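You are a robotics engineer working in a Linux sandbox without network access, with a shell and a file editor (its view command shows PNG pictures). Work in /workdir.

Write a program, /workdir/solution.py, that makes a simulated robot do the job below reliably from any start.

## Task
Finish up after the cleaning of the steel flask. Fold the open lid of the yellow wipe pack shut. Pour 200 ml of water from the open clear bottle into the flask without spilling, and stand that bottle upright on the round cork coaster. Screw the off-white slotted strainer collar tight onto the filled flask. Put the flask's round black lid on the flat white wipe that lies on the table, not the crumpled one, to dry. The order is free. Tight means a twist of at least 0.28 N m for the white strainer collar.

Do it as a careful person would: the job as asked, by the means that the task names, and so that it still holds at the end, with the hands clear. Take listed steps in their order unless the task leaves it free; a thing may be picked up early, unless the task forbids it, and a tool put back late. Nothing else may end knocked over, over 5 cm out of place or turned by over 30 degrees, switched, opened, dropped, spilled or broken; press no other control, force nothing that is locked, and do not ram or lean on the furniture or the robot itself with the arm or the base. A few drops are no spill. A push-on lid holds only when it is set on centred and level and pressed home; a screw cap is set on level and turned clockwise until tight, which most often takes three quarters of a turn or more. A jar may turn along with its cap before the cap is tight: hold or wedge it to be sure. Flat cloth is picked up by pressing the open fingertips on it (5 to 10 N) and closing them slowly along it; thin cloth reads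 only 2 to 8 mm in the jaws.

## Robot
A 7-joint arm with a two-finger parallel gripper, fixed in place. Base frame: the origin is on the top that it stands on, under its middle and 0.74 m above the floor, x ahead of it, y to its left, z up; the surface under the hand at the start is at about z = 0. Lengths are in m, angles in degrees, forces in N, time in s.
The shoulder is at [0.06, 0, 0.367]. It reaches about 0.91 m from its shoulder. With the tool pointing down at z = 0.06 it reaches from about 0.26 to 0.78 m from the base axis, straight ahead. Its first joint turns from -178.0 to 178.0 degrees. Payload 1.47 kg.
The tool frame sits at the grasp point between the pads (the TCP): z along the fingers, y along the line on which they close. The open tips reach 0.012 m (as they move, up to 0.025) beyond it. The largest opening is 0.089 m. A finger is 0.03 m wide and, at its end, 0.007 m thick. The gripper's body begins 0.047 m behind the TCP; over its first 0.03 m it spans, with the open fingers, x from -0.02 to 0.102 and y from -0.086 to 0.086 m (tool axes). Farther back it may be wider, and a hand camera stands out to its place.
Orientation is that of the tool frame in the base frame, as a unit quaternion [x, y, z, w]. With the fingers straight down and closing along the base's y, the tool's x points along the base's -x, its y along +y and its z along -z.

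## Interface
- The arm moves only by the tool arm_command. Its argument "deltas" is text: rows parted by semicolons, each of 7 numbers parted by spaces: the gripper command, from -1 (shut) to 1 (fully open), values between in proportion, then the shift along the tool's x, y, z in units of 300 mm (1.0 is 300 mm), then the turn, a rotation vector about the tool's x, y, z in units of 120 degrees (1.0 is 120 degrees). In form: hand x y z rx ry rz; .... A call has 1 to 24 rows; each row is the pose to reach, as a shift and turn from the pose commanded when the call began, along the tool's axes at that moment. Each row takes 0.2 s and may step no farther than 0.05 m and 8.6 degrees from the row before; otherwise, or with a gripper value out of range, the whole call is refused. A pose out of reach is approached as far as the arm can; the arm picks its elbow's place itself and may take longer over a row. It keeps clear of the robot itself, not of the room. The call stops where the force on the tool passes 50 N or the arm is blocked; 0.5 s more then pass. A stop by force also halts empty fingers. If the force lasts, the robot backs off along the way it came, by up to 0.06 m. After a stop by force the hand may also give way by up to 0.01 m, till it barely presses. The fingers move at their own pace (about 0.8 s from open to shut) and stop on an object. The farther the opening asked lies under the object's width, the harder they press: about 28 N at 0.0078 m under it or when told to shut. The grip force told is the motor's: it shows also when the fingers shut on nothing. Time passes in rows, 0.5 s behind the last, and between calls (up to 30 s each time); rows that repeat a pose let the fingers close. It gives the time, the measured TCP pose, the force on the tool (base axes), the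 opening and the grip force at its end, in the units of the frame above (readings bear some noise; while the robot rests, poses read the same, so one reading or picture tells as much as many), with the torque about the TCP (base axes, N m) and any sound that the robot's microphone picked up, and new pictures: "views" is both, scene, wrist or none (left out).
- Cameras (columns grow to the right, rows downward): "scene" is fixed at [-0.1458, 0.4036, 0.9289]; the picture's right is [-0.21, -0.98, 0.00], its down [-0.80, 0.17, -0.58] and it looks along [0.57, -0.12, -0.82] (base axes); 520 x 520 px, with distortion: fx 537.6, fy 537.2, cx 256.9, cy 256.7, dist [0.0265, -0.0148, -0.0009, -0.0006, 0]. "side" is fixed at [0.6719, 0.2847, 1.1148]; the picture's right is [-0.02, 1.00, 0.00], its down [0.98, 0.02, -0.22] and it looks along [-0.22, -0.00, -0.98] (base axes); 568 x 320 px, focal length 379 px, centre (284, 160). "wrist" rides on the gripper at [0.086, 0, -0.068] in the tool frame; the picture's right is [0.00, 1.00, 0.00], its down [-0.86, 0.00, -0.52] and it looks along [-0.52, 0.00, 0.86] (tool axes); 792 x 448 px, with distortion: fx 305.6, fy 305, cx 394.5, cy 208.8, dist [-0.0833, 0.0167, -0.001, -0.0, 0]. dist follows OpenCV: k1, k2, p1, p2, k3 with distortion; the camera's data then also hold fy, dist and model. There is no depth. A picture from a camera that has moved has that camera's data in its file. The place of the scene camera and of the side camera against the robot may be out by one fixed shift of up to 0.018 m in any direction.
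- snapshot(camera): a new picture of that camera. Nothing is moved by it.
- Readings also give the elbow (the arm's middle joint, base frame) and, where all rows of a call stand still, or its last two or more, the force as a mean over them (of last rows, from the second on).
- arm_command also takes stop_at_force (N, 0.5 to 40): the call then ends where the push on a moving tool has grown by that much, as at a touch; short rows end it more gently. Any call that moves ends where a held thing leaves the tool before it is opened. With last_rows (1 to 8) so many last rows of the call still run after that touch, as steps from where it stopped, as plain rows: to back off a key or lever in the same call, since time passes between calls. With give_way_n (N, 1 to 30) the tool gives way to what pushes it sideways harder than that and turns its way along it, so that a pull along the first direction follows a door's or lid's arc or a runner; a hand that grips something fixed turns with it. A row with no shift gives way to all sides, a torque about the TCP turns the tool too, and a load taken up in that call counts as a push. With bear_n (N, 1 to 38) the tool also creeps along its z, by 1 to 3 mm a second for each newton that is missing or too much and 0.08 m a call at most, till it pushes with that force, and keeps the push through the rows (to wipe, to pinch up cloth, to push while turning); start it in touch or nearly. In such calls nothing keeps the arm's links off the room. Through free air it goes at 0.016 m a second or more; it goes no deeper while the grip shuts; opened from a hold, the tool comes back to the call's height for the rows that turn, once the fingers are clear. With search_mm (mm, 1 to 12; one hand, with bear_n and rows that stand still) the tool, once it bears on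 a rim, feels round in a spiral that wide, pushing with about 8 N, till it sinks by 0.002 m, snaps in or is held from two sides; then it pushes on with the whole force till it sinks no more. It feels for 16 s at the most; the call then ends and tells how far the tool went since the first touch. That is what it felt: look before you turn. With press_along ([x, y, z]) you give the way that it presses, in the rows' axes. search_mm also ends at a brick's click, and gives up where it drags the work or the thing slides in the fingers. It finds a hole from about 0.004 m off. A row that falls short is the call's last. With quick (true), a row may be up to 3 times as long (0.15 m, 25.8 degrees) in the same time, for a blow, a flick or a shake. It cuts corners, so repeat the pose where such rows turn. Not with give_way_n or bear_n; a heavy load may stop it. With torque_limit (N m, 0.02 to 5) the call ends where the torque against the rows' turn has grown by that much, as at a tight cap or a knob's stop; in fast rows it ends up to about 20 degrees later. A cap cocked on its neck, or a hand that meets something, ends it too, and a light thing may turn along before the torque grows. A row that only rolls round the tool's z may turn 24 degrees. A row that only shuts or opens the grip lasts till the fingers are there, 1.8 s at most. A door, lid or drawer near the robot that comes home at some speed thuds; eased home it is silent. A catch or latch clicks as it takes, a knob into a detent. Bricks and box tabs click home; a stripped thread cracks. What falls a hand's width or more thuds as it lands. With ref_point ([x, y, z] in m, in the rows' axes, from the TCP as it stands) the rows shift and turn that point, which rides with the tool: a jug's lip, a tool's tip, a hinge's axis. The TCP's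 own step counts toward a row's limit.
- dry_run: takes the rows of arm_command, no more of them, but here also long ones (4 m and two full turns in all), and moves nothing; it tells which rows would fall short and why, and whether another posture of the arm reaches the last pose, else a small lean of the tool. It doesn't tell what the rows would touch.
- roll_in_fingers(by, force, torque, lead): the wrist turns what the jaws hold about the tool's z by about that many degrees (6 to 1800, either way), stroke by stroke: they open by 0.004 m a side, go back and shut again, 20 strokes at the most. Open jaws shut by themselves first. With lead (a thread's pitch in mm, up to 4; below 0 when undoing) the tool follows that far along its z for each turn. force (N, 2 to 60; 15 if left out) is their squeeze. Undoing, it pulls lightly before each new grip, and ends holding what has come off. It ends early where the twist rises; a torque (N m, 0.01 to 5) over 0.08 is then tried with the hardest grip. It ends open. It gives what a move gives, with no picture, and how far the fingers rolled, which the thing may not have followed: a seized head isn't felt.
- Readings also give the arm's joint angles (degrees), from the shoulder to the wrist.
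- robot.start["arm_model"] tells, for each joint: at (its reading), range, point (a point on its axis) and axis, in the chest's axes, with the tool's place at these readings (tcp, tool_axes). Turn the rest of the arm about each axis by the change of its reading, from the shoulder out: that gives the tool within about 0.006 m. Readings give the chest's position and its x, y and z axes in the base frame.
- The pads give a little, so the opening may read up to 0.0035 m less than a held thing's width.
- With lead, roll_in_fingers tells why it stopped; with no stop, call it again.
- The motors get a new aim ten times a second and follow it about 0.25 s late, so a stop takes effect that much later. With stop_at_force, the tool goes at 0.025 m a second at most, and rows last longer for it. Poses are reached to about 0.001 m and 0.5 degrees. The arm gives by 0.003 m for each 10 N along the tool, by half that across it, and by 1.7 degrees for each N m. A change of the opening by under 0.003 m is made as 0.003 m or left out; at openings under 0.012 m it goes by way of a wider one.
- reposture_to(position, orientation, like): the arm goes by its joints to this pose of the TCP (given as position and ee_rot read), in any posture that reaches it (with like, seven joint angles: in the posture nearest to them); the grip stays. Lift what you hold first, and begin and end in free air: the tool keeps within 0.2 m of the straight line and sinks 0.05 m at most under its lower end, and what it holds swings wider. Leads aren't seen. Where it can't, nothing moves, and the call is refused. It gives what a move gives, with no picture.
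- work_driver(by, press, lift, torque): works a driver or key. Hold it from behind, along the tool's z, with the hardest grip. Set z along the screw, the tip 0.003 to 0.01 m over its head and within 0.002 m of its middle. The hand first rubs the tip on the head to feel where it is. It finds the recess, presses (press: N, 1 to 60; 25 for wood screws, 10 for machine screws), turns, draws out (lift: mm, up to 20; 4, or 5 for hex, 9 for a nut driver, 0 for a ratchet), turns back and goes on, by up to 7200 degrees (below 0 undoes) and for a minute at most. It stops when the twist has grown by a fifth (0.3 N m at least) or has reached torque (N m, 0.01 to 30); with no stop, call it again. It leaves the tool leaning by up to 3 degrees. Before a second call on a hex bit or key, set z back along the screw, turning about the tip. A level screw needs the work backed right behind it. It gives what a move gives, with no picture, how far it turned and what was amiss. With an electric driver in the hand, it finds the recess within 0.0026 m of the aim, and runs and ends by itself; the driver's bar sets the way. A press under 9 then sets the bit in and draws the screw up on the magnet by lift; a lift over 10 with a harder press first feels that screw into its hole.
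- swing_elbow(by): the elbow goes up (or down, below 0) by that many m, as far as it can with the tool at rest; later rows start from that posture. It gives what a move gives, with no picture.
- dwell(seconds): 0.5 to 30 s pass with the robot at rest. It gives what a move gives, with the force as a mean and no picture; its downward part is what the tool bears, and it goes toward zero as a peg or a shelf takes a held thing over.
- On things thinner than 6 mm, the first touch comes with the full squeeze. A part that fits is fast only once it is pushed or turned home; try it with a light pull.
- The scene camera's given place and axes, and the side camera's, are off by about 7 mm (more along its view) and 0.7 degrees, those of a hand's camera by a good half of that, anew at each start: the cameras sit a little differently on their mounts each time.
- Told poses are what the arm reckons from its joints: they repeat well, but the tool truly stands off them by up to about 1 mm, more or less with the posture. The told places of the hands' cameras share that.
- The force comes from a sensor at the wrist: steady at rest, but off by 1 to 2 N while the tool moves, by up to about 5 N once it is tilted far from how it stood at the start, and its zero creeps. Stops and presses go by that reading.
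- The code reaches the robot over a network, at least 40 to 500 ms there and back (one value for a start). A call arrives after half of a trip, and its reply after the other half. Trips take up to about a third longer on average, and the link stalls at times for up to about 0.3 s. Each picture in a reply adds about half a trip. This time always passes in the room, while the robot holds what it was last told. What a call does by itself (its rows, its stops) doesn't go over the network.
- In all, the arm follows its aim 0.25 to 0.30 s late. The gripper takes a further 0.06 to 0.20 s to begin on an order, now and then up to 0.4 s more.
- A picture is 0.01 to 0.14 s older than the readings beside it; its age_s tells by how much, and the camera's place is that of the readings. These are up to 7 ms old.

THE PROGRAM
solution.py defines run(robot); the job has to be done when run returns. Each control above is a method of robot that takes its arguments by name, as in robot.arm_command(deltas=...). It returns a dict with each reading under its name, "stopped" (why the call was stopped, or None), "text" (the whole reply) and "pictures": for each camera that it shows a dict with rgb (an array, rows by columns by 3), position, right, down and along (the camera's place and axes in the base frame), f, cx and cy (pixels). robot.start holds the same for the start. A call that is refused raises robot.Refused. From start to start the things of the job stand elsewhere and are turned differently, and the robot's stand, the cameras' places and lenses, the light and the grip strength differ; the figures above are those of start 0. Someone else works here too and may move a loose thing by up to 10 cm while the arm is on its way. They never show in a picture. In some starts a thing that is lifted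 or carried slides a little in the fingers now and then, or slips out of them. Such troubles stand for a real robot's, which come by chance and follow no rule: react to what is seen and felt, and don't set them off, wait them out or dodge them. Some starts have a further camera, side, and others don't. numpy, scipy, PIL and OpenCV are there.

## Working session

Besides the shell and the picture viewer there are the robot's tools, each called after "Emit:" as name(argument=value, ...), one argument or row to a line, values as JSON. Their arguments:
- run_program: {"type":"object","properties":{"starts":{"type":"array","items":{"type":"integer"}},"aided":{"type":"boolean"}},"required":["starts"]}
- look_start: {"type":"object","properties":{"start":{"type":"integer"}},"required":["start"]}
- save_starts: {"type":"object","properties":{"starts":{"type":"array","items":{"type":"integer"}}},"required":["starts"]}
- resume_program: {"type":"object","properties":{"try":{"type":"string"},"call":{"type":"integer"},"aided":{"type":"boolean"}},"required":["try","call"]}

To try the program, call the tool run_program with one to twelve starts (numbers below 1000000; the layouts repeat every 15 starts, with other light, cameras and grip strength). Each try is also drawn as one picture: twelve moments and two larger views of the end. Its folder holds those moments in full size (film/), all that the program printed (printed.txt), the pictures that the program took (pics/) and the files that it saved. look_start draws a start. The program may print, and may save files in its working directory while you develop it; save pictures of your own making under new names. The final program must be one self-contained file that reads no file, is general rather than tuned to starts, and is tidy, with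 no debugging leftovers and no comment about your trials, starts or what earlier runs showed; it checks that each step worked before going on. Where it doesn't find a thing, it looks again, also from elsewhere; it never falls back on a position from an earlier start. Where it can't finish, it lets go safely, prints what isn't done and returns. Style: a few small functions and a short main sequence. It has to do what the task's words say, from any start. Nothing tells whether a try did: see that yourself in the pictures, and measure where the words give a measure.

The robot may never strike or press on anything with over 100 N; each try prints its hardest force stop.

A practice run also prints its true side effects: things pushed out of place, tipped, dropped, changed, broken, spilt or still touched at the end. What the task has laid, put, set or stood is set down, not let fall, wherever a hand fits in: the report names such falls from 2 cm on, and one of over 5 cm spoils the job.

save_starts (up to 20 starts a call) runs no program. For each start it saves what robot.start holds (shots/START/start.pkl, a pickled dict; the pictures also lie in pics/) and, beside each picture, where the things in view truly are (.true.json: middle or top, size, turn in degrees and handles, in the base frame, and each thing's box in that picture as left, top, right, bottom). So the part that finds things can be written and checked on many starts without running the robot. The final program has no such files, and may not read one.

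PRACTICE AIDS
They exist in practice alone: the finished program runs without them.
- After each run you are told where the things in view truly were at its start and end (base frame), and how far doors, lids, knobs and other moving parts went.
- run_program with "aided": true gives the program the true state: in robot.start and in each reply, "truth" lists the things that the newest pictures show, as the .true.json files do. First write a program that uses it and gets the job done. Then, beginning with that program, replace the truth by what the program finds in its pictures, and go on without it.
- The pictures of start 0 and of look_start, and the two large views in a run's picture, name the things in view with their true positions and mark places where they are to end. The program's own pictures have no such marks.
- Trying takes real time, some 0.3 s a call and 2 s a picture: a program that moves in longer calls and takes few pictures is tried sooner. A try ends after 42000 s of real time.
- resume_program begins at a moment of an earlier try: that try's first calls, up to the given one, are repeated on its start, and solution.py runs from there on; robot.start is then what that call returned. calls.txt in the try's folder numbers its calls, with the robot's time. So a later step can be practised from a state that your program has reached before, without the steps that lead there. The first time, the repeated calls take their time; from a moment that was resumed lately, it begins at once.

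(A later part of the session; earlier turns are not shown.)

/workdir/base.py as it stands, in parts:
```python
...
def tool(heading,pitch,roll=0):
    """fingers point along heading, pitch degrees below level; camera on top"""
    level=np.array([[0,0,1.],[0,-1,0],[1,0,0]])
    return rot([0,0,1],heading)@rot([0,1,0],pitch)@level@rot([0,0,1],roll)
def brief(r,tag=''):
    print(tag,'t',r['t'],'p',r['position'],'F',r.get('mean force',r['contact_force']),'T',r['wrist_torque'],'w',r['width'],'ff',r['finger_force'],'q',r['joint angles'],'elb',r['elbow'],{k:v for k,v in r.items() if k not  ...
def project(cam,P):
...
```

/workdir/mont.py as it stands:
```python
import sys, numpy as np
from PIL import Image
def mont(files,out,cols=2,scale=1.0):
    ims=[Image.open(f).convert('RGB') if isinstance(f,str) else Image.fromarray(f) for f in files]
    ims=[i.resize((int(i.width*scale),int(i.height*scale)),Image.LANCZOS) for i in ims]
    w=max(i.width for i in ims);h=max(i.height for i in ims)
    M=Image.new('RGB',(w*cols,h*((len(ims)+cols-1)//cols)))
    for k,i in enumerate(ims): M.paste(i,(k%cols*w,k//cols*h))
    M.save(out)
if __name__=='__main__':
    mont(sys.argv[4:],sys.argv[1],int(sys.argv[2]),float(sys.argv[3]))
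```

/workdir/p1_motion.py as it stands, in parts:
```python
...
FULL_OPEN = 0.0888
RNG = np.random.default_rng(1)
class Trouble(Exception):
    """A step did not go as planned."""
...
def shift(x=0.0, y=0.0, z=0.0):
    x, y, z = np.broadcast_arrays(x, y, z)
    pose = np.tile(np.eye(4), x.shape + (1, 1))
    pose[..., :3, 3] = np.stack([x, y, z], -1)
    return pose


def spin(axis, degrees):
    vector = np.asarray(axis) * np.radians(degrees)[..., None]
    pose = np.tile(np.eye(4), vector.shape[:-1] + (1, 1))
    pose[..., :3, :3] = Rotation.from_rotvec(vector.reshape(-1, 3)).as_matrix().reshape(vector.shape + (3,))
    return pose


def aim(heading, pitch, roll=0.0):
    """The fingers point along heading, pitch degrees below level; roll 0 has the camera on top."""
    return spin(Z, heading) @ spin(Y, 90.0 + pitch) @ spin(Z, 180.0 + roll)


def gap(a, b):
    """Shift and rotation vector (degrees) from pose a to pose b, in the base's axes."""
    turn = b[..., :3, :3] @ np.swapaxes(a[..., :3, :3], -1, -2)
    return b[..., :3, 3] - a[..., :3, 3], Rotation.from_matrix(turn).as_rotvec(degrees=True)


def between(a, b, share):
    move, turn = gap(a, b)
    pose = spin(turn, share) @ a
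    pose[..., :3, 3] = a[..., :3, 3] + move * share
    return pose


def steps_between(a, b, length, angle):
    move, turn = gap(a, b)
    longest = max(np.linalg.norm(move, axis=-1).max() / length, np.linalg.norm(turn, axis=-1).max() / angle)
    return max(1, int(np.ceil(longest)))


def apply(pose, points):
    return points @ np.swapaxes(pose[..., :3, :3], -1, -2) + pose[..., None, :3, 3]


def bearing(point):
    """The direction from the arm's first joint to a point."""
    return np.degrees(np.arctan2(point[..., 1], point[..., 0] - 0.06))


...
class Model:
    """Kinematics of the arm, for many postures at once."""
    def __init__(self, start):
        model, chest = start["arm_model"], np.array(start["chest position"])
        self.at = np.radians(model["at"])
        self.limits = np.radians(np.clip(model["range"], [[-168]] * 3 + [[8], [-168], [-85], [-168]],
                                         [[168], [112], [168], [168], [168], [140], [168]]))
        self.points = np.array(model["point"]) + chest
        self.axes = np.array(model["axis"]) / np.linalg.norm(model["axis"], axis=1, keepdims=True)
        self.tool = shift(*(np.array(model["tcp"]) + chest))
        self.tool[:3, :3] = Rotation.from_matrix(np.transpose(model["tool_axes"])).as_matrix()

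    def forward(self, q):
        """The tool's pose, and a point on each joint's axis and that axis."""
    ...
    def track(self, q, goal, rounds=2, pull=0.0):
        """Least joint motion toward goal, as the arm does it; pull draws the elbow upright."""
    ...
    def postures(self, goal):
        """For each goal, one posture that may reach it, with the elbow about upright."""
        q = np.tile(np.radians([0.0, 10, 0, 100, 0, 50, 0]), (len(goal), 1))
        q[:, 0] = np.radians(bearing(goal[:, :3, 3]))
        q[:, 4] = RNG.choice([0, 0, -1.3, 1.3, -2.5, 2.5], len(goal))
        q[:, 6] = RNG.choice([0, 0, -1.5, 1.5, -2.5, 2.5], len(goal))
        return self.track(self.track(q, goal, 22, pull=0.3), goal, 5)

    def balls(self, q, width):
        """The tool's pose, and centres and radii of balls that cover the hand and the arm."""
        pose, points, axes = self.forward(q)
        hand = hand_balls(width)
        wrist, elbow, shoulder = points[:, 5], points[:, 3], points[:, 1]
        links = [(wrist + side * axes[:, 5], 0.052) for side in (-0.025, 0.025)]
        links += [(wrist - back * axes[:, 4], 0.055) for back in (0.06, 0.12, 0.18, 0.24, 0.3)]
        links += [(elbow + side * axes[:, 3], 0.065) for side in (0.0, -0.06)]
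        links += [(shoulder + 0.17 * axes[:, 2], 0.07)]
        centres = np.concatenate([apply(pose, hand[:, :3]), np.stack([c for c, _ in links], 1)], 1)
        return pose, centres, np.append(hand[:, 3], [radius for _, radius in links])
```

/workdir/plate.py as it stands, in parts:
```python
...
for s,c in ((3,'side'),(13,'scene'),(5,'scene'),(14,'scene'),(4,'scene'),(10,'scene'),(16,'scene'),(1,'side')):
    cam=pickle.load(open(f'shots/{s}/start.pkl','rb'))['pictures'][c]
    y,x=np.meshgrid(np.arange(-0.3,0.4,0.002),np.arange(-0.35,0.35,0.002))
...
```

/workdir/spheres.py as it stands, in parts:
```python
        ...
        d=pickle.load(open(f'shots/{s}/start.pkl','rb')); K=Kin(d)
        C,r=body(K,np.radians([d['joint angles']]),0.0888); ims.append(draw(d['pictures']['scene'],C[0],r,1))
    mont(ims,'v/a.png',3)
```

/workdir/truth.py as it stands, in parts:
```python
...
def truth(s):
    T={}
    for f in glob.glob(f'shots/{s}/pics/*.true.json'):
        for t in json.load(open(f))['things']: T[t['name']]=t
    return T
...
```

View /workdir/v/a.png

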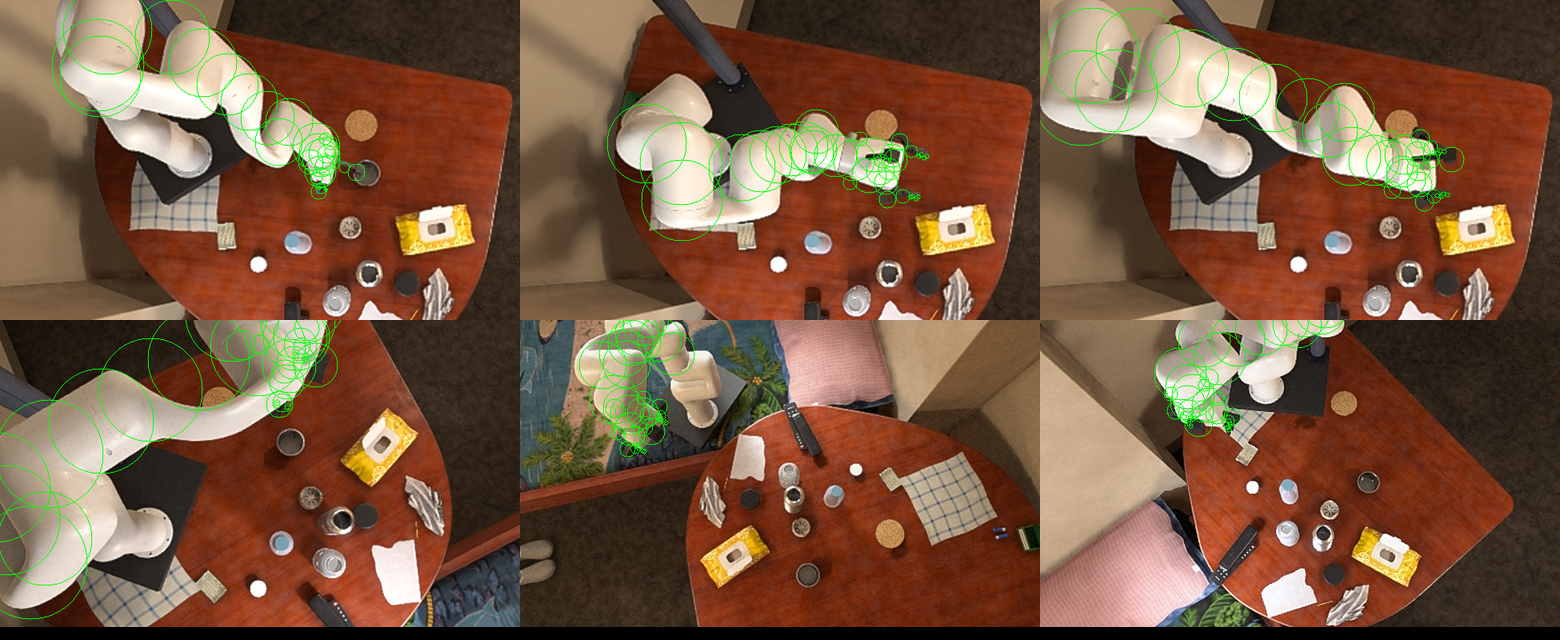

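```bash
cd /workdir && python3 - <<'E'
s=open('p1_motion.py').read()
s=s.replace('''        links += [(elbow + side * axes[:, 3], 0.065) for side in (0.0, -0.06)]
''','''        links += [(wrist - back * axes[:, 4] - 0.05 * axes[:, 5], 0.042) for back in (0.0, 0.06, 0.12)]
        links += [(wrist - 0.28 * axes[:, 4] - 0.07 * axes[:, 3], 0.05)]
        links += [(elbow + side * axes[:, 3], 0.065) for side in (0.0, -0.06)]
''')
open('p1_motion.py','w').write(s)
E
cat > p2_plan.py <<'E'
from p1_motion import *
# ---------------------------------------------------------------- what stands where

# Round things as stacks of (radius, top) cylinders.
SHAPES = {
    "flask": [(0.033, 0.198), (0.027, 0.213)],
    "bottle": [(0.035, 0.145), (0.028, 0.157), (0.021, 0.179)],
    "capped bottle": [(0.031, 0.145), (0.02, 0.167)],
    "collar": [(0.032, 0.037)],
    "lid": [(0.037, 0.025)],
    "cup": [(0.038, 0.052)],
}
PACK_HEIGHT, HINGE_BACK, HINGE_HEIGHT, FLAP_LENGTH = 0.051, 0.028, 0.049, 0.061
CLUTTER_HEIGHT = 0.035
# The robot's own mast, base plate and column as (x, y, radius, top).
STAND = [(-0.095, 0.165, 0.05, 2.0)] + [(x, y, 0.085, 0.1) for x in (-0.07, 0.07) for y in (-0.065, 0.04, 0.15)]
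COLUMN = (0.06, 0.0, 0.085, 0.45)
CELL, MAP_ORIGIN, MAP_SIZE = 0.004, np.array([-0.5, -1.0]), (450, 500)


class World:
    """The table top and the poses of the things on it (a thing's frame is under its middle)."""

    def __init__(self):
        self.top, self.at, self.flap_open = 0.0, {}, True
        self.to_clutter = self.to_edge = np.ones(MAP_SIZE)

    def posts(self, skip):
        posts = [(*self.at[name][:2, 3], radius, self.at[name][2, 3] + top)
                 for name, shape in SHAPES.items() if name in self.at and name not in skip for radius, top in shape]
        if "pack" in self.at and "pack" not in skip:
            parts = [(x, y, 0.04, PACK_HEIGHT) for x in (-0.028, 0.028) for y in (-0.078, -0.026, 0.026, 0.078)]
            parts += [(-0.044, y, 0.02, 0.11) for y in (-0.03, 0.0, 0.03) if self.flap_open]
            posts += [(*(self.at["pack"] @ (x, y, 0, 1))[:2], radius, self.top + top) for x, y, radius, top in parts]
        return np.array(posts + STAND + [COLUMN])

    def lookup(self, grid, points):
        cell = np.clip(((points[..., :2] - MAP_ORIGIN) / CELL).astype(int), 0, np.array(MAP_SIZE) - 1)
        return grid[cell[..., 0], cell[..., 1]]

    def distances(self, points, skip):
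        """From each point to each standing thing; the last is the robot's column."""
        posts = self.posts(skip)
        side = np.hypot(points[..., :1] - posts[:, 0], points[..., 1:2] - posts[:, 1]) - posts[:, 2]
        return np.hypot(np.maximum(side, 0), np.maximum(points[..., 2:] - posts[:, 3], 0))

    def room(self, centres, radii, load, skip):
        """The least free space round the arm's balls and round the points of its load."""
        each = self.distances(centres, skip)
        each[:, -3:, -1] = 1.0
        height = centres[..., 2] - self.top
        low = np.hypot(self.lookup(self.to_clutter, centres), np.maximum(height - CLUTTER_HEIGHT, 0))
        height[:, :12] += 0.012
        free = np.minimum.reduce([each.min(-1), low, height, self.lookup(self.to_edge, centres)]) - radii
        if load is None:
            return free.min(1)
        low = np.hypot(self.lookup(self.to_clutter, load), np.maximum(load[..., 2] - self.top - CLUTTER_HEIGHT, 0))
        return np.minimum.reduce([free.min(1), self.distances(load, skip).min((1, 2)), low.min(1) + 0.01])


def skin(name):
    """Points on the surface of a round thing, in its own frame."""
    rings, foot = [], 0.0
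    for radius, top in SHAPES[name]:
        rings += [(radius, z) for z in np.linspace(foot, top, int((top - foot) / 0.04) + 2)]
        foot = top
    return np.array([(r * np.cos(a), r * np.sin(a), z) for r, z in rings for a in np.arange(10) * np.pi / 5])


class Plans:
    """A batch of candidate motions, followed as the arm would follow them and weeded out as they grow."""

    def __init__(self, model, world, q, **notes):
        self.model, self.world = model, world
        self.notes = dict(q=q, first_q=q, pose=model.forward(q)[0], cost=np.zeros(len(q)), **notes)

    def __len__(self):
        return len(self["q"])

    def __getitem__(self, key):
        return self.notes[key]

    def __setitem__(self, key, value):
        self.notes[key] = value

    def keep(self, chosen):
        self.notes = {key: value[chosen] for key, value in self.notes.items()}
        if not len(self):
            raise Trouble("found no clear way")
        return self

    def branch(self, best, total):
        """Go on with many copies of the cheapest plans."""
        return self.keep(np.resize(np.argsort(self["cost"])[:best], total))

    def draw(self, low, high):
        return RNG.uniform(low, high, len(self))

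    def go(self, label, goal, width, load=None, skip=(), least=0.005):
        """Add a straight move; a load is the name of a thing that is held as self["hold"]."""
        self["from"], self[label] = self["pose"], np.broadcast_to(goal, self["pose"].shape)
        self["tightest"] = np.ones(len(self))
        steps = steps_between(self["from"], self[label], 0.03, 7.0)
        for step in range(1, steps + 1):
            wanted = between(self["from"], self[label], step / steps)
            q = self.model.track(self["q"], wanted)
            pose, centres, radii = self.model.balls(q, width)
            points = apply(pose @ self["hold"], skin(load)) if load else None
            free = self.world.room(centres, radii, points, (load, *skip))
            move, turn = gap(pose, wanted)
            stride = np.linalg.norm(q - self["q"], axis=1)
            self["cost"] = self["cost"] + 0.1 * stride + 0.5 * stride ** 2
            self["q"], self["tightest"] = q, np.minimum(self["tightest"], free)
            self.keep((free > least) & (np.linalg.norm(move, axis=1) < 0.001) & (np.linalg.norm(turn, axis=1) < 0.5))
        near_limit = np.minimum(self["q"] - self.model.limits[:, 0], self.model.limits[:, 1] - self["q"]).min(1)
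        self["cost"] = self["cost"] + 2.0 * np.maximum(0, 1 - self["tightest"] / 0.035) ** 2 + np.maximum(0, 0.25 - near_limit)
        self["pose"] = self[label]
        return self

    def best(self):
        return {key: value[np.argmin(self["cost"])] for key, value in self.notes.items()}
E
cat > p3_arm.py <<'E'
from p2_plan import *
# ---------------------------------------------------------------- driving the robot

class Arm:
    """Moves the tool to poses in the base frame and keeps the newest readings."""

    def __init__(self, robot):
        self.robot, self.model = robot, Model(robot.start)
        self.opening = robot.start["width"]
        self.read(robot.start)

    def read(self, reply):
        self.reply, self.width = reply, reply["width"]
        self.pose = shift(*reply["position"])
        self.pose[:3, :3] = Rotation.from_quat(reply["ee_rot"]).as_matrix()
        self.q = np.radians(reply["joint angles"])
        self.force = np.array(reply.get("mean force", reply["contact_force"]))
        return reply

    def send(self, poses, **options):
        hand, rows = np.clip(2 * self.opening / FULL_OPEN - 1, -1, 1), []
        for pose in poses:
            move, turn = gap(np.eye(4), np.linalg.inv(self.pose) @ pose)
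            rows.append(" ".join(f"{value:.6f}" for value in (hand, *move / 0.3, *turn / 120)))
        return self.read(self.robot.arm_command(deltas="; ".join(rows), **options))

    def move(self, goal, pace=1.0, **options):
        """Go straight to goal, easing in and out; tells whether nothing stopped the move."""
        start = self.pose
        rows = steps_between(start, goal, 0.028 * pace, 4.8 * pace) + 1
        calls = -(-rows // 23)
        ease = (1 - np.cos(np.linspace(0, np.pi, -(-rows // calls) + 1)[1:])) / 2
        for call in range(calls):
            if self.send([between(start, goal, (call + share) / calls) for share in ease], **options)["stopped"]:
                return False
        return True

    def go(self, *goals, pace=1.0):
        for goal in goals:
            if not self.move(goal, pace):
                raise Trouble(self.reply["stopped"])
            if np.linalg.norm(gap(self.pose, goal)[0]) > 0.008:
                raise Trouble("the arm fell short of its goal")

    def grip(self, opening):
        self.opening = opening
        self.send([self.pose] * 3)
        return self.width

    def rest(self, seconds=1.0):
        """The mean force on the resting tool."""
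        self.read(self.robot.dwell(seconds=seconds))
        return self.force

    def reposture(self, q):
        pose = self.model.forward(q[None])[0][0]
        self.read(self.robot.reposture_to(position=pose[:3, 3].tolist(), like=np.degrees(q).tolist(),
                                          orientation=Rotation.from_matrix(pose[:3, :3]).as_quat().tolist()))

    def picture(self, camera="wrist"):
        return self.robot.snapshot(camera=camera)["pictures"][camera]
E
cat > devtools.py <<'E'
from p3_arm import *
import json, pickle
NAMES={'steel flask':'flask','water bottle':'bottle','frosted bottle':'capped bottle','white strainer collar':'collar','black flask lid':'lid','steel cup':'cup','coaster':'coaster','folded wipe':'wipe'}
def layout(s):
    """true world of a layout from the saved truth (fixed things follow the pack)"""
    from truth import truth
    T=truth(s%15); w=World(); w.top=T['steel flask']['foot_top_z'][0]
    L=T['wipe pack lid']; ax=np.array(L['axis']); u=np.array([-ax[1],ax[0]]); u/=np.linalg.norm(u)
    yaw=np.degrees(np.arctan2(u[1],u[0])); c=np.array(L['pivot'][:2])+0.028*u
    w.at['pack']=shift(c[0],c[1],w.top)@spin(Z,yaw)
    p0=shift(0.582+0.028*.9207,0.485-0.028*.3903,0)@spin(Z,-22.97)
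    w.rel=w.at['pack']@np.linalg.inv(p0)
    for n,p in (('collar',(0.467,0.269)),('cup',(0.363,0.394)),('capped bottle',(0.428,0.123))):
        w.at[n]=shift(*(w.rel@(*p,0,1))[:3])
    for k,n in NAMES.items():
        if k in T: w.at[n]=shift(*T[k]['centre'][:2],w.top)
    return w
def brief(r,tag=''):
    print(tag,'t',r['t'],'p',r['position'],'F',r.get('mean force',r['contact_force']),'T',r['wrist_torque'],'w',r['width'],'ff',r['finger_force'],{k:v for k,v in r.items() if k not in ('t','position','mean force','contact_force','wrist_torque','width','finger_force','joint angles','elbow','text','truth','pictures','ee_rot','chest position','chest axes','stops so far',"joints allow a turn about the tool's z of") and v is not None},flush=True)
def tr(r,*names):
    for t in r.get('truth',[]):
        if any(n in t['name'] for n in names): print('   ',{k:v for k,v in t.items() if k not in('box','size')})
E
cat > solution.py <<'E'
import sys,os; sys.path.insert(0,'/workdir')
from devtools import *
def run(robot):
    here=os.getcwd(); os.chdir('/workdir'); W=layout(3); os.chdir(here)
    a=Arm(robot); M=a.model
    def start(goal,**notes):
        q=M.postures(goal); P=Plans(M,W,q,**notes); ok=np.linalg.norm(gap(P['pose'],goal)[0],axis=1)<1e-3
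        P['cost']=0.3*np.abs(q[:,4])+0.3*np.abs(q[:,6])
        return P.keep(ok)
    # profile pictures
    n=300
    for name in ('flask',):
        h=bearing(W.at[name][:3,3])+RNG.uniform(-20,20,n)
        view=W.at[name]@spin(Z,h)@shift(-0.13,0,0.15)@aim(0.,np.zeros(n))
        P=start(shift(0,0,0.25)@view,view=view).go('a',shift(0,0,0.25)@view[0],0.0888) if 0 else start(shift(0,0,0.25)@view,view=view)
        b=P.go('view',P['view'],0.0888).best(); print(b['tightest'])
        a.reposture(b['first_q']); a.go(b['view']); a.picture(); a.go(shift(0,0,0.25)@a.pose)
    # pack lid
    n=400; hinge=W.at['pack']@shift(-HINGE_BACK,0,HINGE_HEIGHT)
    R=aim(RNG.uniform(-180,180,n),RNG.uniform(80,90,n))@shift(0,0,-0.025)
    def tip(ang,r,up=0): return shift(*(hinge@(r*np.cos(np.radians(ang)),0,r*np.sin(np.radians(ang))+up,1))[:3])
    P=start(tip(140,0.055,0.3)@R,R=R); P.go('down',tip(140,0.055)@P['R'],0.0,skip=('pack',)); b=P.best()
    a.reposture(b['first_q']); a.picture(); a.grip(0.0); a.go(b['down']); brief(a.reply)
    for ang in (120,100,80,60,40):
        a.move(tip(ang,0.046,0.004)@b['R'],0.5,views='scene'); brief(a.reply,ang); tr(a.reply,'pack lid')
    a.move(tip(20,0.052,0.004)@b['R'],0.5,views='scene'); brief(a.reply); tr(a.reply,'pack lid')
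    for f in (3,3,5,8):
        a.move(shift(0,0,-0.03)@a.pose,0.3,stop_at_force=f,views='scene'); brief(a.reply,f); tr(a.reply,'pack')
    a.go(shift(0,0,0.1)@a.pose); a.grip(0.0888); a.send([a.pose],views='both'); tr(a.reply,'pack'); a.go(shift(0,0,0.2)@a.pose)
    # collar
    g=W.at['collar']@shift(0,0,0.027)@aim(RNG.uniform(-180,180,n),np.full(n,90.))
    P=start(shift(0,0,0.33)@g,g=g); P.go('g',P['g'],0.08,skip=('collar',)); b=P.best(); print(b['tightest'],np.degrees(b['q']))
    a.reposture(b['first_q']); a.grip(0.08); a.go(shift(0,0,0.08)@b['g']); a.picture(); a.go(b['g']); print(a.rest(2)); a.grip(0.0); brief(a.reply,'grip')
    a.go(shift(0,0,0.25)@a.pose); print(a.rest(2)); a.picture()
    over=W.at['flask']@shift(0,0,0.213+0.027+0.015); over[:3,:3]=a.pose[:3,:3]
    a.go(shift(0,0,0.02)@over,over); a.send([a.pose],views='both'); tr(a.reply,'collar','steel flask')
    a.move(shift(0,0,-0.05)@a.pose,0.3,stop_at_force=5,views='both'); brief(a.reply,'seat'); tr(a.reply,'collar','steel flask')
E
```

```text
(no output)
```

Emit:
run_program(
  starts=[3],
  aided=true,
)

```text
start 3: the program crashed; ended at 0 s after 0 calls; force stops 0; side effects: none; picture: runs/005_start3/film.png
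truly, at the start (base frame, m): wipe pack lid middle [0.571, 0.49, 0.075], turned to 115.0 degrees (shut 0.0, open 150.0); water bottle middle [0.62, 0.131, 0.09], turned 135.0 degrees; steel flask middle [0.602, 0.243, 0.107], turned -31.0 degrees; coaster middle [0.217, 0.469, 0.003], turned -40.0 degrees; black flask lid middle [0.692, 0.319, 0.013], turned 15.0 degrees; folded wipe middle [0.769, 0.155, 0.001], its own corners [[0.769, 0.065, 0.0], [0.677, 0.202, 0.0], [0.734, 0.228, 0.0], [0.77, 0.072, 0.001]], 63% lying open; blue bottle cap middle [0.428, 0.123, 0.159], turned 135.0 degrees
truly, at the end (base frame, m): wipe pack lid middle [0.571, 0.49, 0.075], turned to 115.0 degrees (shut 0.0, open 150.0); water bottle middle [0.62, 0.131, 0.09], turned 135.0 degrees; steel flask middle [0.602, 0.243, 0.107], turned -31.0 degrees; coaster middle [0.217, 0.469, 0.003], turned -40.0 degrees; black flask lid middle [0.692, 0.319, 0.013], turned 15.0 degrees; folded wipe middle [0.769, 0.155, 0.001], its own corners [[0.769, 0.065, 0.0], [0.677, 0.202, 0.0], [0.734, 0.228, 0.0], [0.77, 0.072, 0.001]], 63% lying open; blue bottle cap middle [0.428, 0.123, 0.159], turned 135.0 degrees
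truly, parts that move: wipe pack lid turns from 0 (shut) to 150 (open) degrees: 115 at the start, 115 to 115 on the way, 115 at the end
Traceback (most recent call last):
  File "solution.py", line 16, in run
    b=P.go('view',P['view'],0.0888).best(); print(b['tightest'])
      ~~~~^^^^^^^^^^^^^^^^^^^^^^^^^
  File "/workdir/p2_plan.py", line 114, in go
    self.keep((free > least) & (np.linalg.norm(move, axis=1) < 0.001) & (np.linalg.norm(turn, axis=1) < 0.5))
    ~~~~~~~~~^^^^^^^^^^^^^^^^^^^^^^^^^^^^^^^^^^^^^^^^^^^^^^^^^^^^^^^^^^^^^^^^^^^^^^^^^^^^^^^^^^^^^^^^^^^^^^^^
  File "/workdir/p2_plan.py", line 89, in keep
    raise Trouble("found no clear way")
p1_motion.Trouble: found no clear way
```

```bash
cd /workdir && python3 - <<'E'
s=open('solution.py').read()
s=s.replace("h=bearing(W.at[name][:3,3])+RNG.uniform(-20,20,n)","h=RNG.uniform(-90,120,n)")
s=s.replace("shift(-0.13,0,0.15)@aim(0.,np.zeros(n))","shift(-0.12,0,0.17)@aim(0.,RNG.uniform(0,10,n))")
s=s.replace("n=300","n=2000")
open('solution.py','w').write(s)
E
```

```text
(no output)
```

Emit:
run_program(
  starts=[3],
  aided=true,
)

```text
start 3: the program crashed; ended at 40 s after 22 calls; force stops 0; side effects: none; picture: runs/006_start3/film.png
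truly, at the start (base frame, m): wipe pack lid middle [0.571, 0.49, 0.075], turned to 115.0 degrees (shut 0.0, open 150.0); water bottle middle [0.62, 0.131, 0.09], turned 135.0 degrees; steel flask middle [0.602, 0.243, 0.107], turned -31.0 degrees; coaster middle [0.217, 0.469, 0.003], turned -40.0 degrees; black flask lid middle [0.692, 0.319, 0.013], turned 15.0 degrees; folded wipe middle [0.769, 0.155, 0.001], its own corners [[0.769, 0.065, 0.0], [0.677, 0.202, 0.0], [0.734, 0.228, 0.0], [0.77, 0.072, 0.001]], 63% lying open; blue bottle cap middle [0.428, 0.123, 0.159], turned 135.0 degrees
truly, at the end (base frame, m): wipe pack lid middle [0.613, 0.477, 0.051], turned to 3.8 degrees (shut 0.0, open 150.0); water bottle middle [0.62, 0.131, 0.09], turned 135.0 degrees; steel flask middle [0.602, 0.243, 0.107], turned -31.0 degrees; coaster middle [0.217, 0.469, 0.003], turned -40.0 degrees; black flask lid middle [0.692, 0.319, 0.013], turned 15.0 degrees; folded wipe middle [0.769, 0.155, 0.001], its own corners [[0.769, 0.065, 0.0], [0.677, 0.202, 0.0], [0.734, 0.228, 0.0], [0.77, 0.072, 0.001]], 63% lying open; fresh wipe middle [0.615, 0.476, 0.024], its own corners [[0.615, 0.4, 0.023], [0.669, 0.529, 0.023], [0.634, 0.544, 0.024], [0.58, 0.414, 0.024]], 42% lying open; wet wipe pack middle [0.612, 0.477, 0.026], turned 67.0 degrees; crumpled wipe middle [0.782, 0.362, 0.008], its own corners [[0.846, 0.331, 0.005], [0.806, 0.411, 0.01], [0.712, 0.401, 0.009], [0.831, 0.292, 0.003]], 51% lying open; white strainer collar middle [0.467, 0.269, 0.019], turned 135.0 degrees; used toothpick middle [0.781, 0.283, 0.001], turned 111.0 degrees; steel cup middle [0.363, 0.394, 0.026], turned 135.0 degrees; blue bottle cap middle [0.428, 0.123, 0.159], turned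 135.0 degrees
truly, parts that move: wipe pack lid turns from 0 (shut) to 150 (open) degrees: 115 at the start, 3.6 to 115 on the way, 3.8 at the end; flat remote power key slides from 0 (shut) to 1 (open) mm: -0 at the start, -0 to -0 on the way, -0 at the end; flat remote number three key slides from 0 (shut) to 1 (open) mm: -0 at the start, -0 to -0 on the way, -0 at the end; flat remote number six key slides from 0 (shut) to 1 (open) mm: -0 at the start, -0 to -0 on the way, -0 at the end
.4 p [0.6243, 0.4634, 0.0805] F [-1.0, -0.9, 1.9] T [-0.02, 0.0, -0.02] w 0.0 ff 22.1 {'stopped': "stopped in row 2: the force on the tool changed by as much as was asked; the commanded pose now lies on the row's line, as far along as the tool got", 'stopped in row 2': "the force on the tool changed by as much as was asked; the commanded pose now lies on the row's line, as far along as the tool got"}
    {'name': 'wipe pack lid', 'centre': [0.611, 0.476, 0.051], 'handles': [[0.64, 0.463, 0.054]], 'moves': 'turns', 'axis': [-0.39, -0.92, 0.0], 'pivot': [0.584, 0.487, 0.049], 'now': 3.6, 'shut_open': [0.0, 150.0]}
    {'name': 'wet wipe pack', 'centre': [0.61, 0.476, 0.026], 'yaw': 67.0, 'tilt': 0, 'foot_top_z': [0.0, 0.051]}
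8 t 32.8 p [0.625, 0.4635, 0.0804] F [-1.2, -0.8, 2.5] T [-0.03, 0.05, -0.02] w 0.0 ff 23.1 {'stopped': "stopped in row 3: the force on the tool changed by as much as was asked; the commanded pose now lies on the row's line, as far along as the tool got", 'stopped in row 3': "the force on the tool changed by as much as was asked; the commanded pose now lies on the row's line, as far along as the tool got"}
    {'name': 'wipe pack lid', 'centre': [0.613, 0.477, 0.051], 'handles': [[0.642, 0.465, 0.054]], 'moves': 'turns', 'axis': [-0.39, -0.92, 0.0], 'pivot': [0.586, 0.488, 0.049], 'now': 3.6, 'shut_open': [0.0, 150.0]}
    {'name': 'wet wipe pack', 'centre': [0.612, 0.477, 0.026], 'yaw': 67.0, 'tilt': 0, 'foot_top_z': [0.0, 0.051]}
    {'name': 'wipe pack lid', 'centre': [0.613, 0.477, 0.051], 'handles': [[0.642, 0.465, 0.054]], 'moves': 'turns', 'axis': [-0.39, -0.92, 0.0], 'pivot': [0.586, 0.488, 0.049], 'now': 3.8, 'shut_open': [0.0, 150.0]}
    {'name': 'wet wipe pack', 'centre': [0.612, 0.477, 0.026], 'yaw': 67.0, 'tilt': 0, 'foot_top_z': [0.0, 0.051]}
Traceback (most recent call last):
  File "solution.py", line 29, in run
    a.go(shift(0,0,0.1)@a.pose); a.grip(0.0888); a.send([a.pose],views='both'); tr(a.reply,'pack'); a.go(shift(0,0,0.2)@a.pose)
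                                                                                                    ~~~~^^^^^^^^^^^^^^^^^^^^^^^
  File "/workdir/p3_arm.py", line 43, in go
    raise Trouble("the arm fell short of its goal")
p1_motion.Trouble: the arm fell short of its goal
```

```bash
cd /workdir && R=$(ls -d runs/* | tail -1); echo $R; cat $R/printed.txt | cut -c1-330; ls $R/pics/*.png | xargs -n1 basename | tr '\n' ' '; tail -4 $R/calls.txt
```

```text
runs/006_start3
0.041013732663942426
 t 19.6 p [0.5397, 0.4978, 0.1086] F [-0.2, -0.1, -0.1] T [0.02, -0.02, -0.01] w 0.0 ff 22.8 {}
120 t 20.8 p [0.5576, 0.4917, 0.1175] F [-0.3, 0.0, 0.0] T [0.01, -0.04, -0.02] w 0.0 ff 23.2 {}
    {'name': 'wipe pack lid', 'centre': [0.579, 0.486, 0.078], 'handles': [[0.574, 0.488, 0.11]], 'moves': 'turns', 'axis': [-0.39, -0.92, 0.0], 'pivot': [0.582, 0.485, 0.049], 'now': 97.0, 'shut_open': [0.0, 150.0]}
100 t 22.1 p [0.5718, 0.4856, 0.123] F [0.3, -0.2, 0.0] T [0.03, 0.04, 0.0] w 0.0 ff 23.1 {}
    {'name': 'wipe pack lid', 'centre': [0.585, 0.484, 0.078], 'handles': [[0.589, 0.482, 0.11]], 'moves': 'turns', 'axis': [-0.39, -0.92, 0.0], 'pivot': [0.582, 0.485, 0.049], 'now': 82.1, 'shut_open': [0.0, 150.0]}
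80 t 23.4 p [0.5858, 0.4787, 0.1228] F [0.0, -0.1, -0.2] T [0.02, 0.0, -0.01] w 0.0 ff 22.4 {}
    {'name': 'wipe pack lid', 'centre': [0.592, 0.481, 0.076], 'handles': [[0.602, 0.476, 0.106]], 'moves': 'turns', 'axis': [-0.39, -0.92, 0.0], 'pivot': [0.582, 0.485, 0.049], 'now': 67.7, 'shut_open': [0.0, 150.0]}
60 t 24.7 p [0.6003, 0.474, 0.1178] F [-0.2, -0.1, 0.2] T [0.02, -0.02, 0.0] w 0.0 ff 23.5 {}
    {'name': 'wipe pack lid', 'centre': [0.598, 0.478, 0.072], 'handles': [[0.616, 0.471, 0.098]], 'moves': 'turns', 'axis': [-0.39, -0.92, 0.0], 'pivot': [0.582, 0.485, 0.049], 'now': 51.8, 'shut_open': [0.0, 150.0]}
40 t 25.9 p [0.6111, 0.4686, 0.1066] F [-0.3, -0.1, 0.1] T [0.01, -0.02, -0.02] w 0.0 ff 22.5 {}
    {'name': 'wipe pack lid', 'centre': [0.603, 0.476, 0.066], 'handles': [[0.627, 0.466, 0.086]], 'moves': 'turns', 'axis': [-0.39, -0.92, 0.0], 'pivot': [0.582, 0.485, 0.049], 'now': 36.1, 'shut_open': [0.0, 150.0]}
 t 27.2 p [0.6246, 0.4636, 0.0963] F [-0.2, 0.1, 0.2] T [0.0, -0.02, -0.02] w 0.0 ff 22.9 {}
    {'name': 'wipe pack lid', 'centre': [0.607, 0.475, 0.06], 'handles': [[0.634, 0.463, 0.072]], 'moves': 'turns', 'axis': [-0.39, -0.92, 0.0], 'pivot': [0.582, 0.485, 0.049], 'now': 21.2, 'shut_open': [0.0, 150.0]}
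3 t 29.0 p [0.6248, 0.4633, 0.0807] F [0.2, 0.3, 0.9] T [0.03, -0.02, -0.01] w 0.0 ff 22.6 {'stopped': "stopped in row 4: the force on the tool changed by as much as was asked; the commanded pose now lies on the row's line, as far along as the tool got", 'stopped in row 4': "the force on the tool changed by as much as was asked;
    {'name': 'wipe pack lid', 'centre': [0.609, 0.474, 0.051], 'handles': [[0.639, 0.462, 0.054]], 'moves': 'turns', 'axis': [-0.39, -0.92, 0.0], 'pivot': [0.583, 0.486, 0.049], 'now': 3.7, 'shut_open': [0.0, 150.0]}
    {'name': 'wet wipe pack', 'centre': [0.608, 0.475, 0.026], 'yaw': 67.0, 'tilt': 0, 'foot_top_z': [0.0, 0.051]}
3 t 30.2 p [0.6248, 0.4631, 0.0806] F [-0.3, -0.3, 1.2] T [0.0, 0.02, 0.0] w 0.0 ff 22.6 {'stopped': "stopped in row 2: the force on the tool changed by as much as was asked; the commanded pose now lies on the row's line, as far along as the tool got", 'stopped in row 2': "the force on the tool changed by as much as was asked; t
    {'name': 'wipe pack lid', 'centre': [0.61, 0.475, 0.051], 'handles': [[0.639, 0.462, 0.054]], 'moves': 'turns', 'axis': [-0.39, -0.92, 0.0], 'pivot': [0.583, 0.486, 0.049], 'now': 3.7, 'shut_open': [0.0, 150.0]}
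    {'name': 'wet wipe pack', 'centre': [0.609, 0.475, 0.026], 'yaw': 67.0, 'tilt': 0, 'foot_top_z': [0.0, 0.051]}
5 t 31.4 p [0.6243, 0.4634, 0.0805] F [-1.0, -0.9, 1.9] T [-0.02, 0.0, -0.02] w 0.0 ff 22.1 {'stopped': "stopped in row 2: the force on the tool changed by as much as was asked; the commanded pose now lies on the row's line, as far along as the tool got", 'stopped in row 2': "the force on the tool changed by as much as was asked
    {'name': 'wipe pack lid', 'centre': [0.611, 0.476, 0.051], 'handles': [[0.64, 0.463, 0.054]], 'moves': 'turns', 'axis': [-0.39, -0.92, 0.0], 'pivot': [0.584, 0.487, 0.049], 'now': 3.6, 'shut_open': [0.0, 150.0]}
    {'name': 'wet wipe pack', 'centre': [0.61, 0.476, 0.026], 'yaw': 67.0, 'tilt': 0, 'foot_top_z': [0.0, 0.051]}
8 t 32.8 p [0.625, 0.4635, 0.0804] F [-1.2, -0.8, 2.5] T [-0.03, 0.05, -0.02] w 0.0 ff 23.1 {'stopped': "stopped in row 3: the force on the tool changed by as much as was asked; the commanded pose now lies on the row's line, as far along as the tool got", 'stopped in row 3': "the force on the tool changed by as much as was asked
    {'name': 'wipe pack lid', 'centre': [0.613, 0.477, 0.051], 'handles': [[0.642, 0.465, 0.054]], 'moves': 'turns', 'axis': [-0.39, -0.92, 0.0], 'pivot': [0.586, 0.488, 0.049], 'now': 3.6, 'shut_open': [0.0, 150.0]}
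    {'name': 'wet wipe pack', 'centre': [0.612, 0.477, 0.026], 'yaw': 67.0, 'tilt': 0, 'foot_top_z': [0.0, 0.051]}
    {'name': 'wipe pack lid', 'centre': [0.613, 0.477, 0.051], 'handles': [[0.642, 0.465, 0.054]], 'moves': 'turns', 'axis': [-0.39, -0.92, 0.0], 'pivot': [0.586, 0.488, 0.049], 'now': 3.8, 'shut_open': [0.0, 150.0]}
    {'name': 'wet wipe pack', 'centre': [0.612, 0.477, 0.026], 'yaw': 67.0, 'tilt': 0, 'foot_top_z': [0.0, 0.051]}
Traceback (most recent call last):
  File "solution.py", line 29, in run
    a.go(shift(0,0,0.1)@a.pose); a.grip(0.0888); a.send([a.pose],views='both'); tr(a.reply,'pack'); a.go(shift(0,0,0.2)@a.pose)
                                                                                                    ~~~~^^^^^^^^^^^^^^^^^^^^^^^
  File "/workdir/p3_arm.py", line 43, in go
    raise Trouble("the arm fell short of its goal")
p1_motion.Trouble: the arm fell short of its goal
000_scene.png 000_side.png 000_wrist.png 004_wrist.png 008_wrist.png 012_scene.png 013_scene.png 014_scene.png 015_scene.png 016_scene.png 017_scene.png 018_scene.png 019_scene.png 020_scene.png 021_scene.png 024_scene.png 024_wrist.png 19 34.5 s arm_command
20 36.5 s arm_command
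21 37.3 s arm_command
22 39.5 s arm_command
```

```bash
cd /workdir && R=runs/006_start3; python3 mont.py v/a.png 2 1 $R/pics/004_wrist.png $R/pics/024_wrist.png; cat $R/calls.txt | tr '\n' ';'
cat > solution.py <<'E'
import sys,os; sys.path.insert(0,'/workdir')
from devtools import *
def run(robot):
    here=os.getcwd(); os.chdir('/workdir'); W=layout(3); os.chdir(here)
    st=dict(robot.start); 
    if 'arm_model' not in st: robot.start['arm_model']=pickle.load(open('/workdir/shots/3/start.pkl','rb'))['arm_model']
    a=Arm(robot); M=a.model; a.opening=0
    for k in range(9):
        a.send([shift(0,0,-0.0015)@a.pose]*3,views='scene'); brief(a.reply,k); print('   ',[(t['centre'],t['now']) for t in a.reply['truth'] if 'pack lid' in t['name']])
        if a.force[2]>33: break
    a.go(shift(0,0,0.06)@a.pose); a.grip(0.0888); a.send([a.pose],views='both'); tr(a.reply,'pack')
E
```

```text
1 5.0 s reposture_to;2 7.7 s arm_command;3 7.8 s snapshot;4 10.5 s arm_command;5 14.4 s reposture_to;6 14.5 s snapshot;7 16.6 s arm_command;8 19.6 s arm_command;9 20.8 s arm_command;10 22.1 s arm_command;11 23.4 s arm_command;12 24.7 s arm_command;13 25.9 s arm_command;14 27.2 s arm_command;15 29.0 s arm_command;16 30.2 s arm_command;17 31.4 s arm_command;18 32.8 s arm_command;19 34.5 s arm_command;20 36.5 s arm_command;21 37.3 s arm_command;22 39.5 s arm_command;
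```

View /workdir/v/a.png

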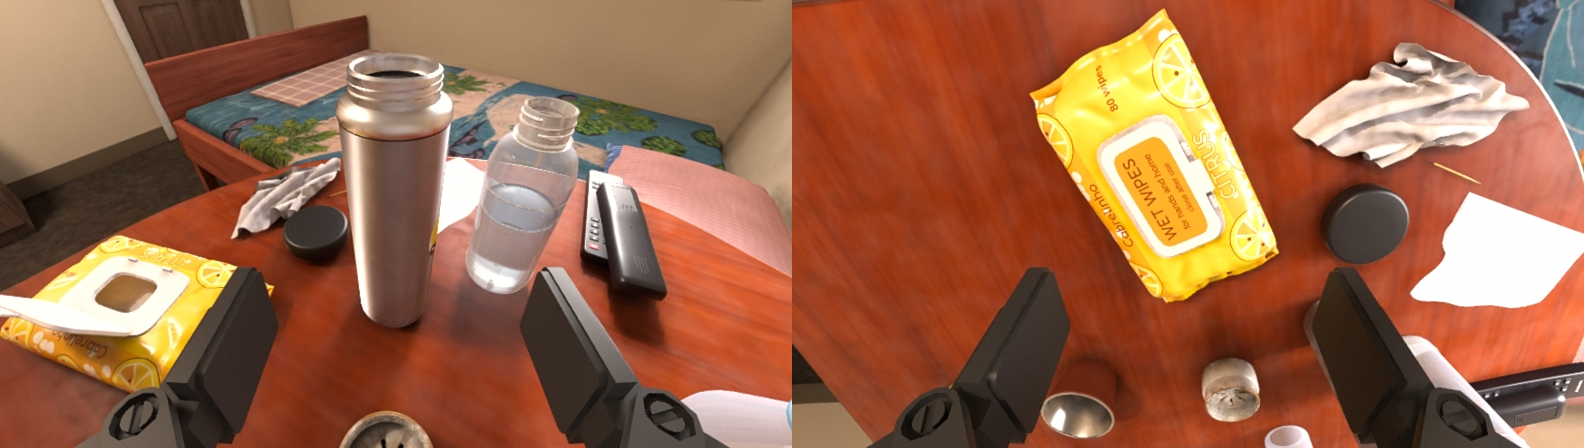

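Emit:
resume_program(
  try="006_start3",
  call=15,
  aided=true,
)

```text
start 3: the program crashed; ended at 42 s after 10 calls; force stops 0; side effects: none; picture: runs/007_start3/film.png
truly, at the start (base frame, m): wipe pack lid middle [0.571, 0.49, 0.075], turned to 115.0 degrees (shut 0.0, open 150.0); water bottle middle [0.62, 0.131, 0.09], turned 135.0 degrees; steel flask middle [0.602, 0.243, 0.107], turned -31.0 degrees; coaster middle [0.217, 0.469, 0.003], turned -40.0 degrees; black flask lid middle [0.692, 0.319, 0.013], turned 15.0 degrees; folded wipe middle [0.769, 0.155, 0.001], its own corners [[0.769, 0.065, 0.0], [0.677, 0.202, 0.0], [0.734, 0.228, 0.0], [0.77, 0.072, 0.001]], 63% lying open; blue bottle cap middle [0.428, 0.123, 0.159], turned 135.0 degrees
truly, at the end (base frame, m): wipe pack lid middle [0.611, 0.476, 0.051], turned to 3.8 degrees (shut 0.0, open 150.0); water bottle middle [0.62, 0.131, 0.09], turned 135.0 degrees; steel flask middle [0.602, 0.243, 0.107], turned -31.0 degrees; coaster middle [0.217, 0.469, 0.003], turned -40.0 degrees; black flask lid middle [0.692, 0.319, 0.013], turned 15.0 degrees; folded wipe middle [0.769, 0.155, 0.001], its own corners [[0.769, 0.065, 0.0], [0.677, 0.202, 0.0], [0.734, 0.228, 0.0], [0.77, 0.072, 0.001]], 63% lying open; fresh wipe middle [0.613, 0.475, 0.024], its own corners [[0.613, 0.399, 0.023], [0.668, 0.528, 0.023], [0.633, 0.542, 0.024], [0.578, 0.413, 0.024]], 43% lying open; wet wipe pack middle [0.61, 0.476, 0.026], turned 67.0 degrees; crumpled wipe middle [0.782, 0.362, 0.008], its own corners [[0.846, 0.331, 0.005], [0.806, 0.411, 0.01], [0.712, 0.401, 0.009], [0.831, 0.292, 0.003]], 51% lying open; used toothpick middle [0.781, 0.283, 0.001],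 turned 111.0 degrees; white strainer collar middle [0.467, 0.269, 0.019], turned 135.0 degrees; steel cup middle [0.363, 0.394, 0.026], turned 135.0 degrees; blue bottle cap middle [0.428, 0.123, 0.159], turned 135.0 degrees; frosted bottle middle [0.428, 0.123, 0.082], turned 135.0 degrees
truly, parts that move: wipe pack lid turns from 0 (shut) to 150 (open) degrees: 115 at the start, 2.8 to 115 on the way, 3.8 at the end; flat remote power key slides from 0 (shut) to 1 (open) mm: -0 at the start, -0 to -0 on the way, -0 at the end; flat remote number three key slides from 0 (shut) to 1 (open) mm: -0 at the start, -0 to -0 on the way, -0 at the end; flat remote number six key slides from 0 (shut) to 1 (open) mm: -0 at the start, -0 to -0 on the way, -0 at the end
0 t 30.3 p [0.6246, 0.4634, 0.0805] F [-1.28, -0.92, 2.97] T [-0.01, 0.04, -0.01] w 0.0 ff 21.9 {}
    [([0.609, 0.474, 0.051], 3.5)]
1 t 31.6 p [0.6247, 0.4635, 0.0804] F [-1.98, -1.43, 4.38] T [-0.06, 0.07, -0.01] w 0.0 ff 21.9 {}
    [([0.609, 0.474, 0.051], 3.4)]
2 t 32.9 p [0.6252, 0.4637, 0.0801] F [-1.99, -1.43, 5.41] T [-0.06, 0.07, -0.02] w 0.0 ff 21.9 {}
    [([0.61, 0.475, 0.051], 3.4)]
3 t 34.2 p [0.6252, 0.4636, 0.08] F [-1.77, -1.73, 7.39] T [-0.08, 0.09, -0.01] w 0.0 ff 22.1 {}
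    [([0.61, 0.475, 0.051], 3.2)]
4 t 35.5 p [0.6252, 0.4637, 0.0799] F [-2.59, -2.44, 8.68] T [-0.12, 0.11, -0.02] w 0.0 ff 22.1 {}
    [([0.61, 0.475, 0.051], 3.2)]
5 t 36.7 p [0.6257, 0.4641, 0.0797] F [-3.24, -2.85, 10.92] T [-0.16, 0.13, -0.01] w 0.0 ff 22.1 {}
    [([0.61, 0.475, 0.051], 3.0)]
6 t 38.0 p [0.6266, 0.4651, 0.0797] F [-3.55, -3.07, 12.17] T [-0.16, 0.17, -0.01] w 0.0 ff 22.0 {}
    [([0.611, 0.476, 0.051], 2.9)]
7 t 39.4 p [0.6268, 0.4653, 0.0796] F [-2.76, -2.54, 13.65] T [-0.15, 0.15, 0.01] w 0.0 ff 21.9 {}
    [([0.611, 0.476, 0.051], 2.9)]
8 t 40.6 p [0.6268, 0.4653, 0.0795] F [-2.99, -2.9, 14.95] T [-0.18, 0.16, -0.01] w 0.0 ff 21.6 {}
    [([0.611, 0.476, 0.051], 2.8)]
Traceback (most recent call last):
  File "solution.py", line 11, in run
    a.go(shift(0,0,0.06)@a.pose); a.grip(0.0888); a.send([a.pose],views='both'); tr(a.reply,'pack')
    ~~~~^^^^^^^^^^^^^^^^^^^^^^^^
  File "/workdir/p3_arm.py", line 43, in go
    raise Trouble("the arm fell short of its goal")
p1_motion.Trouble: the arm fell short of its goal
```

```bash
cd /workdir
cat > solution.py <<'E'
import sys,os; sys.path.insert(0,'/workdir')
from devtools import *
def run(robot):
    here=os.getcwd(); os.chdir('/workdir'); W=layout(3); os.chdir(here)
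    if 'arm_model' not in robot.start: robot.start['arm_model']=pickle.load(open('/workdir/shots/3/start.pkl','rb'))['arm_model']
    a=Arm(robot); M=a.model; a.opening=0
    for f in (10,18,24,30,36):
        a.send([a.pose]*8,bear_n=f,press_along=list(a.pose[:3,:3].T@-Z),views='scene'); brief(a.reply,f); print('   ',[(t['centre'],t['now']) for t in a.reply['truth'] if 'pack lid' in t['name']])
    print(a.reply['text'])
    a.move(shift(0,0,0.08)@a.pose); brief(a.reply); a.grip(0.0888); a.send([a.pose],views='both'); tr(a.reply,'pack')
    a.move(shift(-0.1,-0.1,0.15)@a.pose)
    n=400
    def start(goal,**notes):
        q=M.postures(goal); P=Plans(M,W,q,**notes); ok=np.linalg.norm(gap(P['pose'],goal)[0],axis=1)<1e-3
        P['cost']=0.3*np.abs(q[:,4])+0.3*np.abs(q[:,6])
        return P.keep(ok)
    g=W.at['collar']@shift(0,0,0.027)@aim(RNG.uniform(-180,180,n),np.full(n,90.))
    P=start(shift(0,0,0.33)@g,g=g); P.go('g',P['g'],0.08,skip=('collar',)); b=P.best(); print(b['tightest'],np.degrees(b['q']))
    a.reposture(b['first_q']); a.grip(0.08); a.go(shift(0,0,0.08)@b['g']); a.picture(); a.go(b['g']); print(a.rest(2)); a.grip(0.0); brief(a.reply,'grip')
    a.go(shift(0,0,0.25)@a.pose); print(a.rest(2)); a.picture()
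    over=W.at['flask']@shift(0,0,0.213+0.027+0.015); over[:3,:3]=a.pose[:3,:3]
    a.go(shift(0,0,0.02)@over,over); a.send([a.pose],views='both'); brief(a.reply); tr(a.reply,'collar','steel flask')
    a.move(shift(0,0,-0.05)@a.pose,0.3,stop_at_force=4,views='both'); brief(a.reply,'seat'); tr(a.reply,'collar','steel flask')
E
```

```text
(no output)
```

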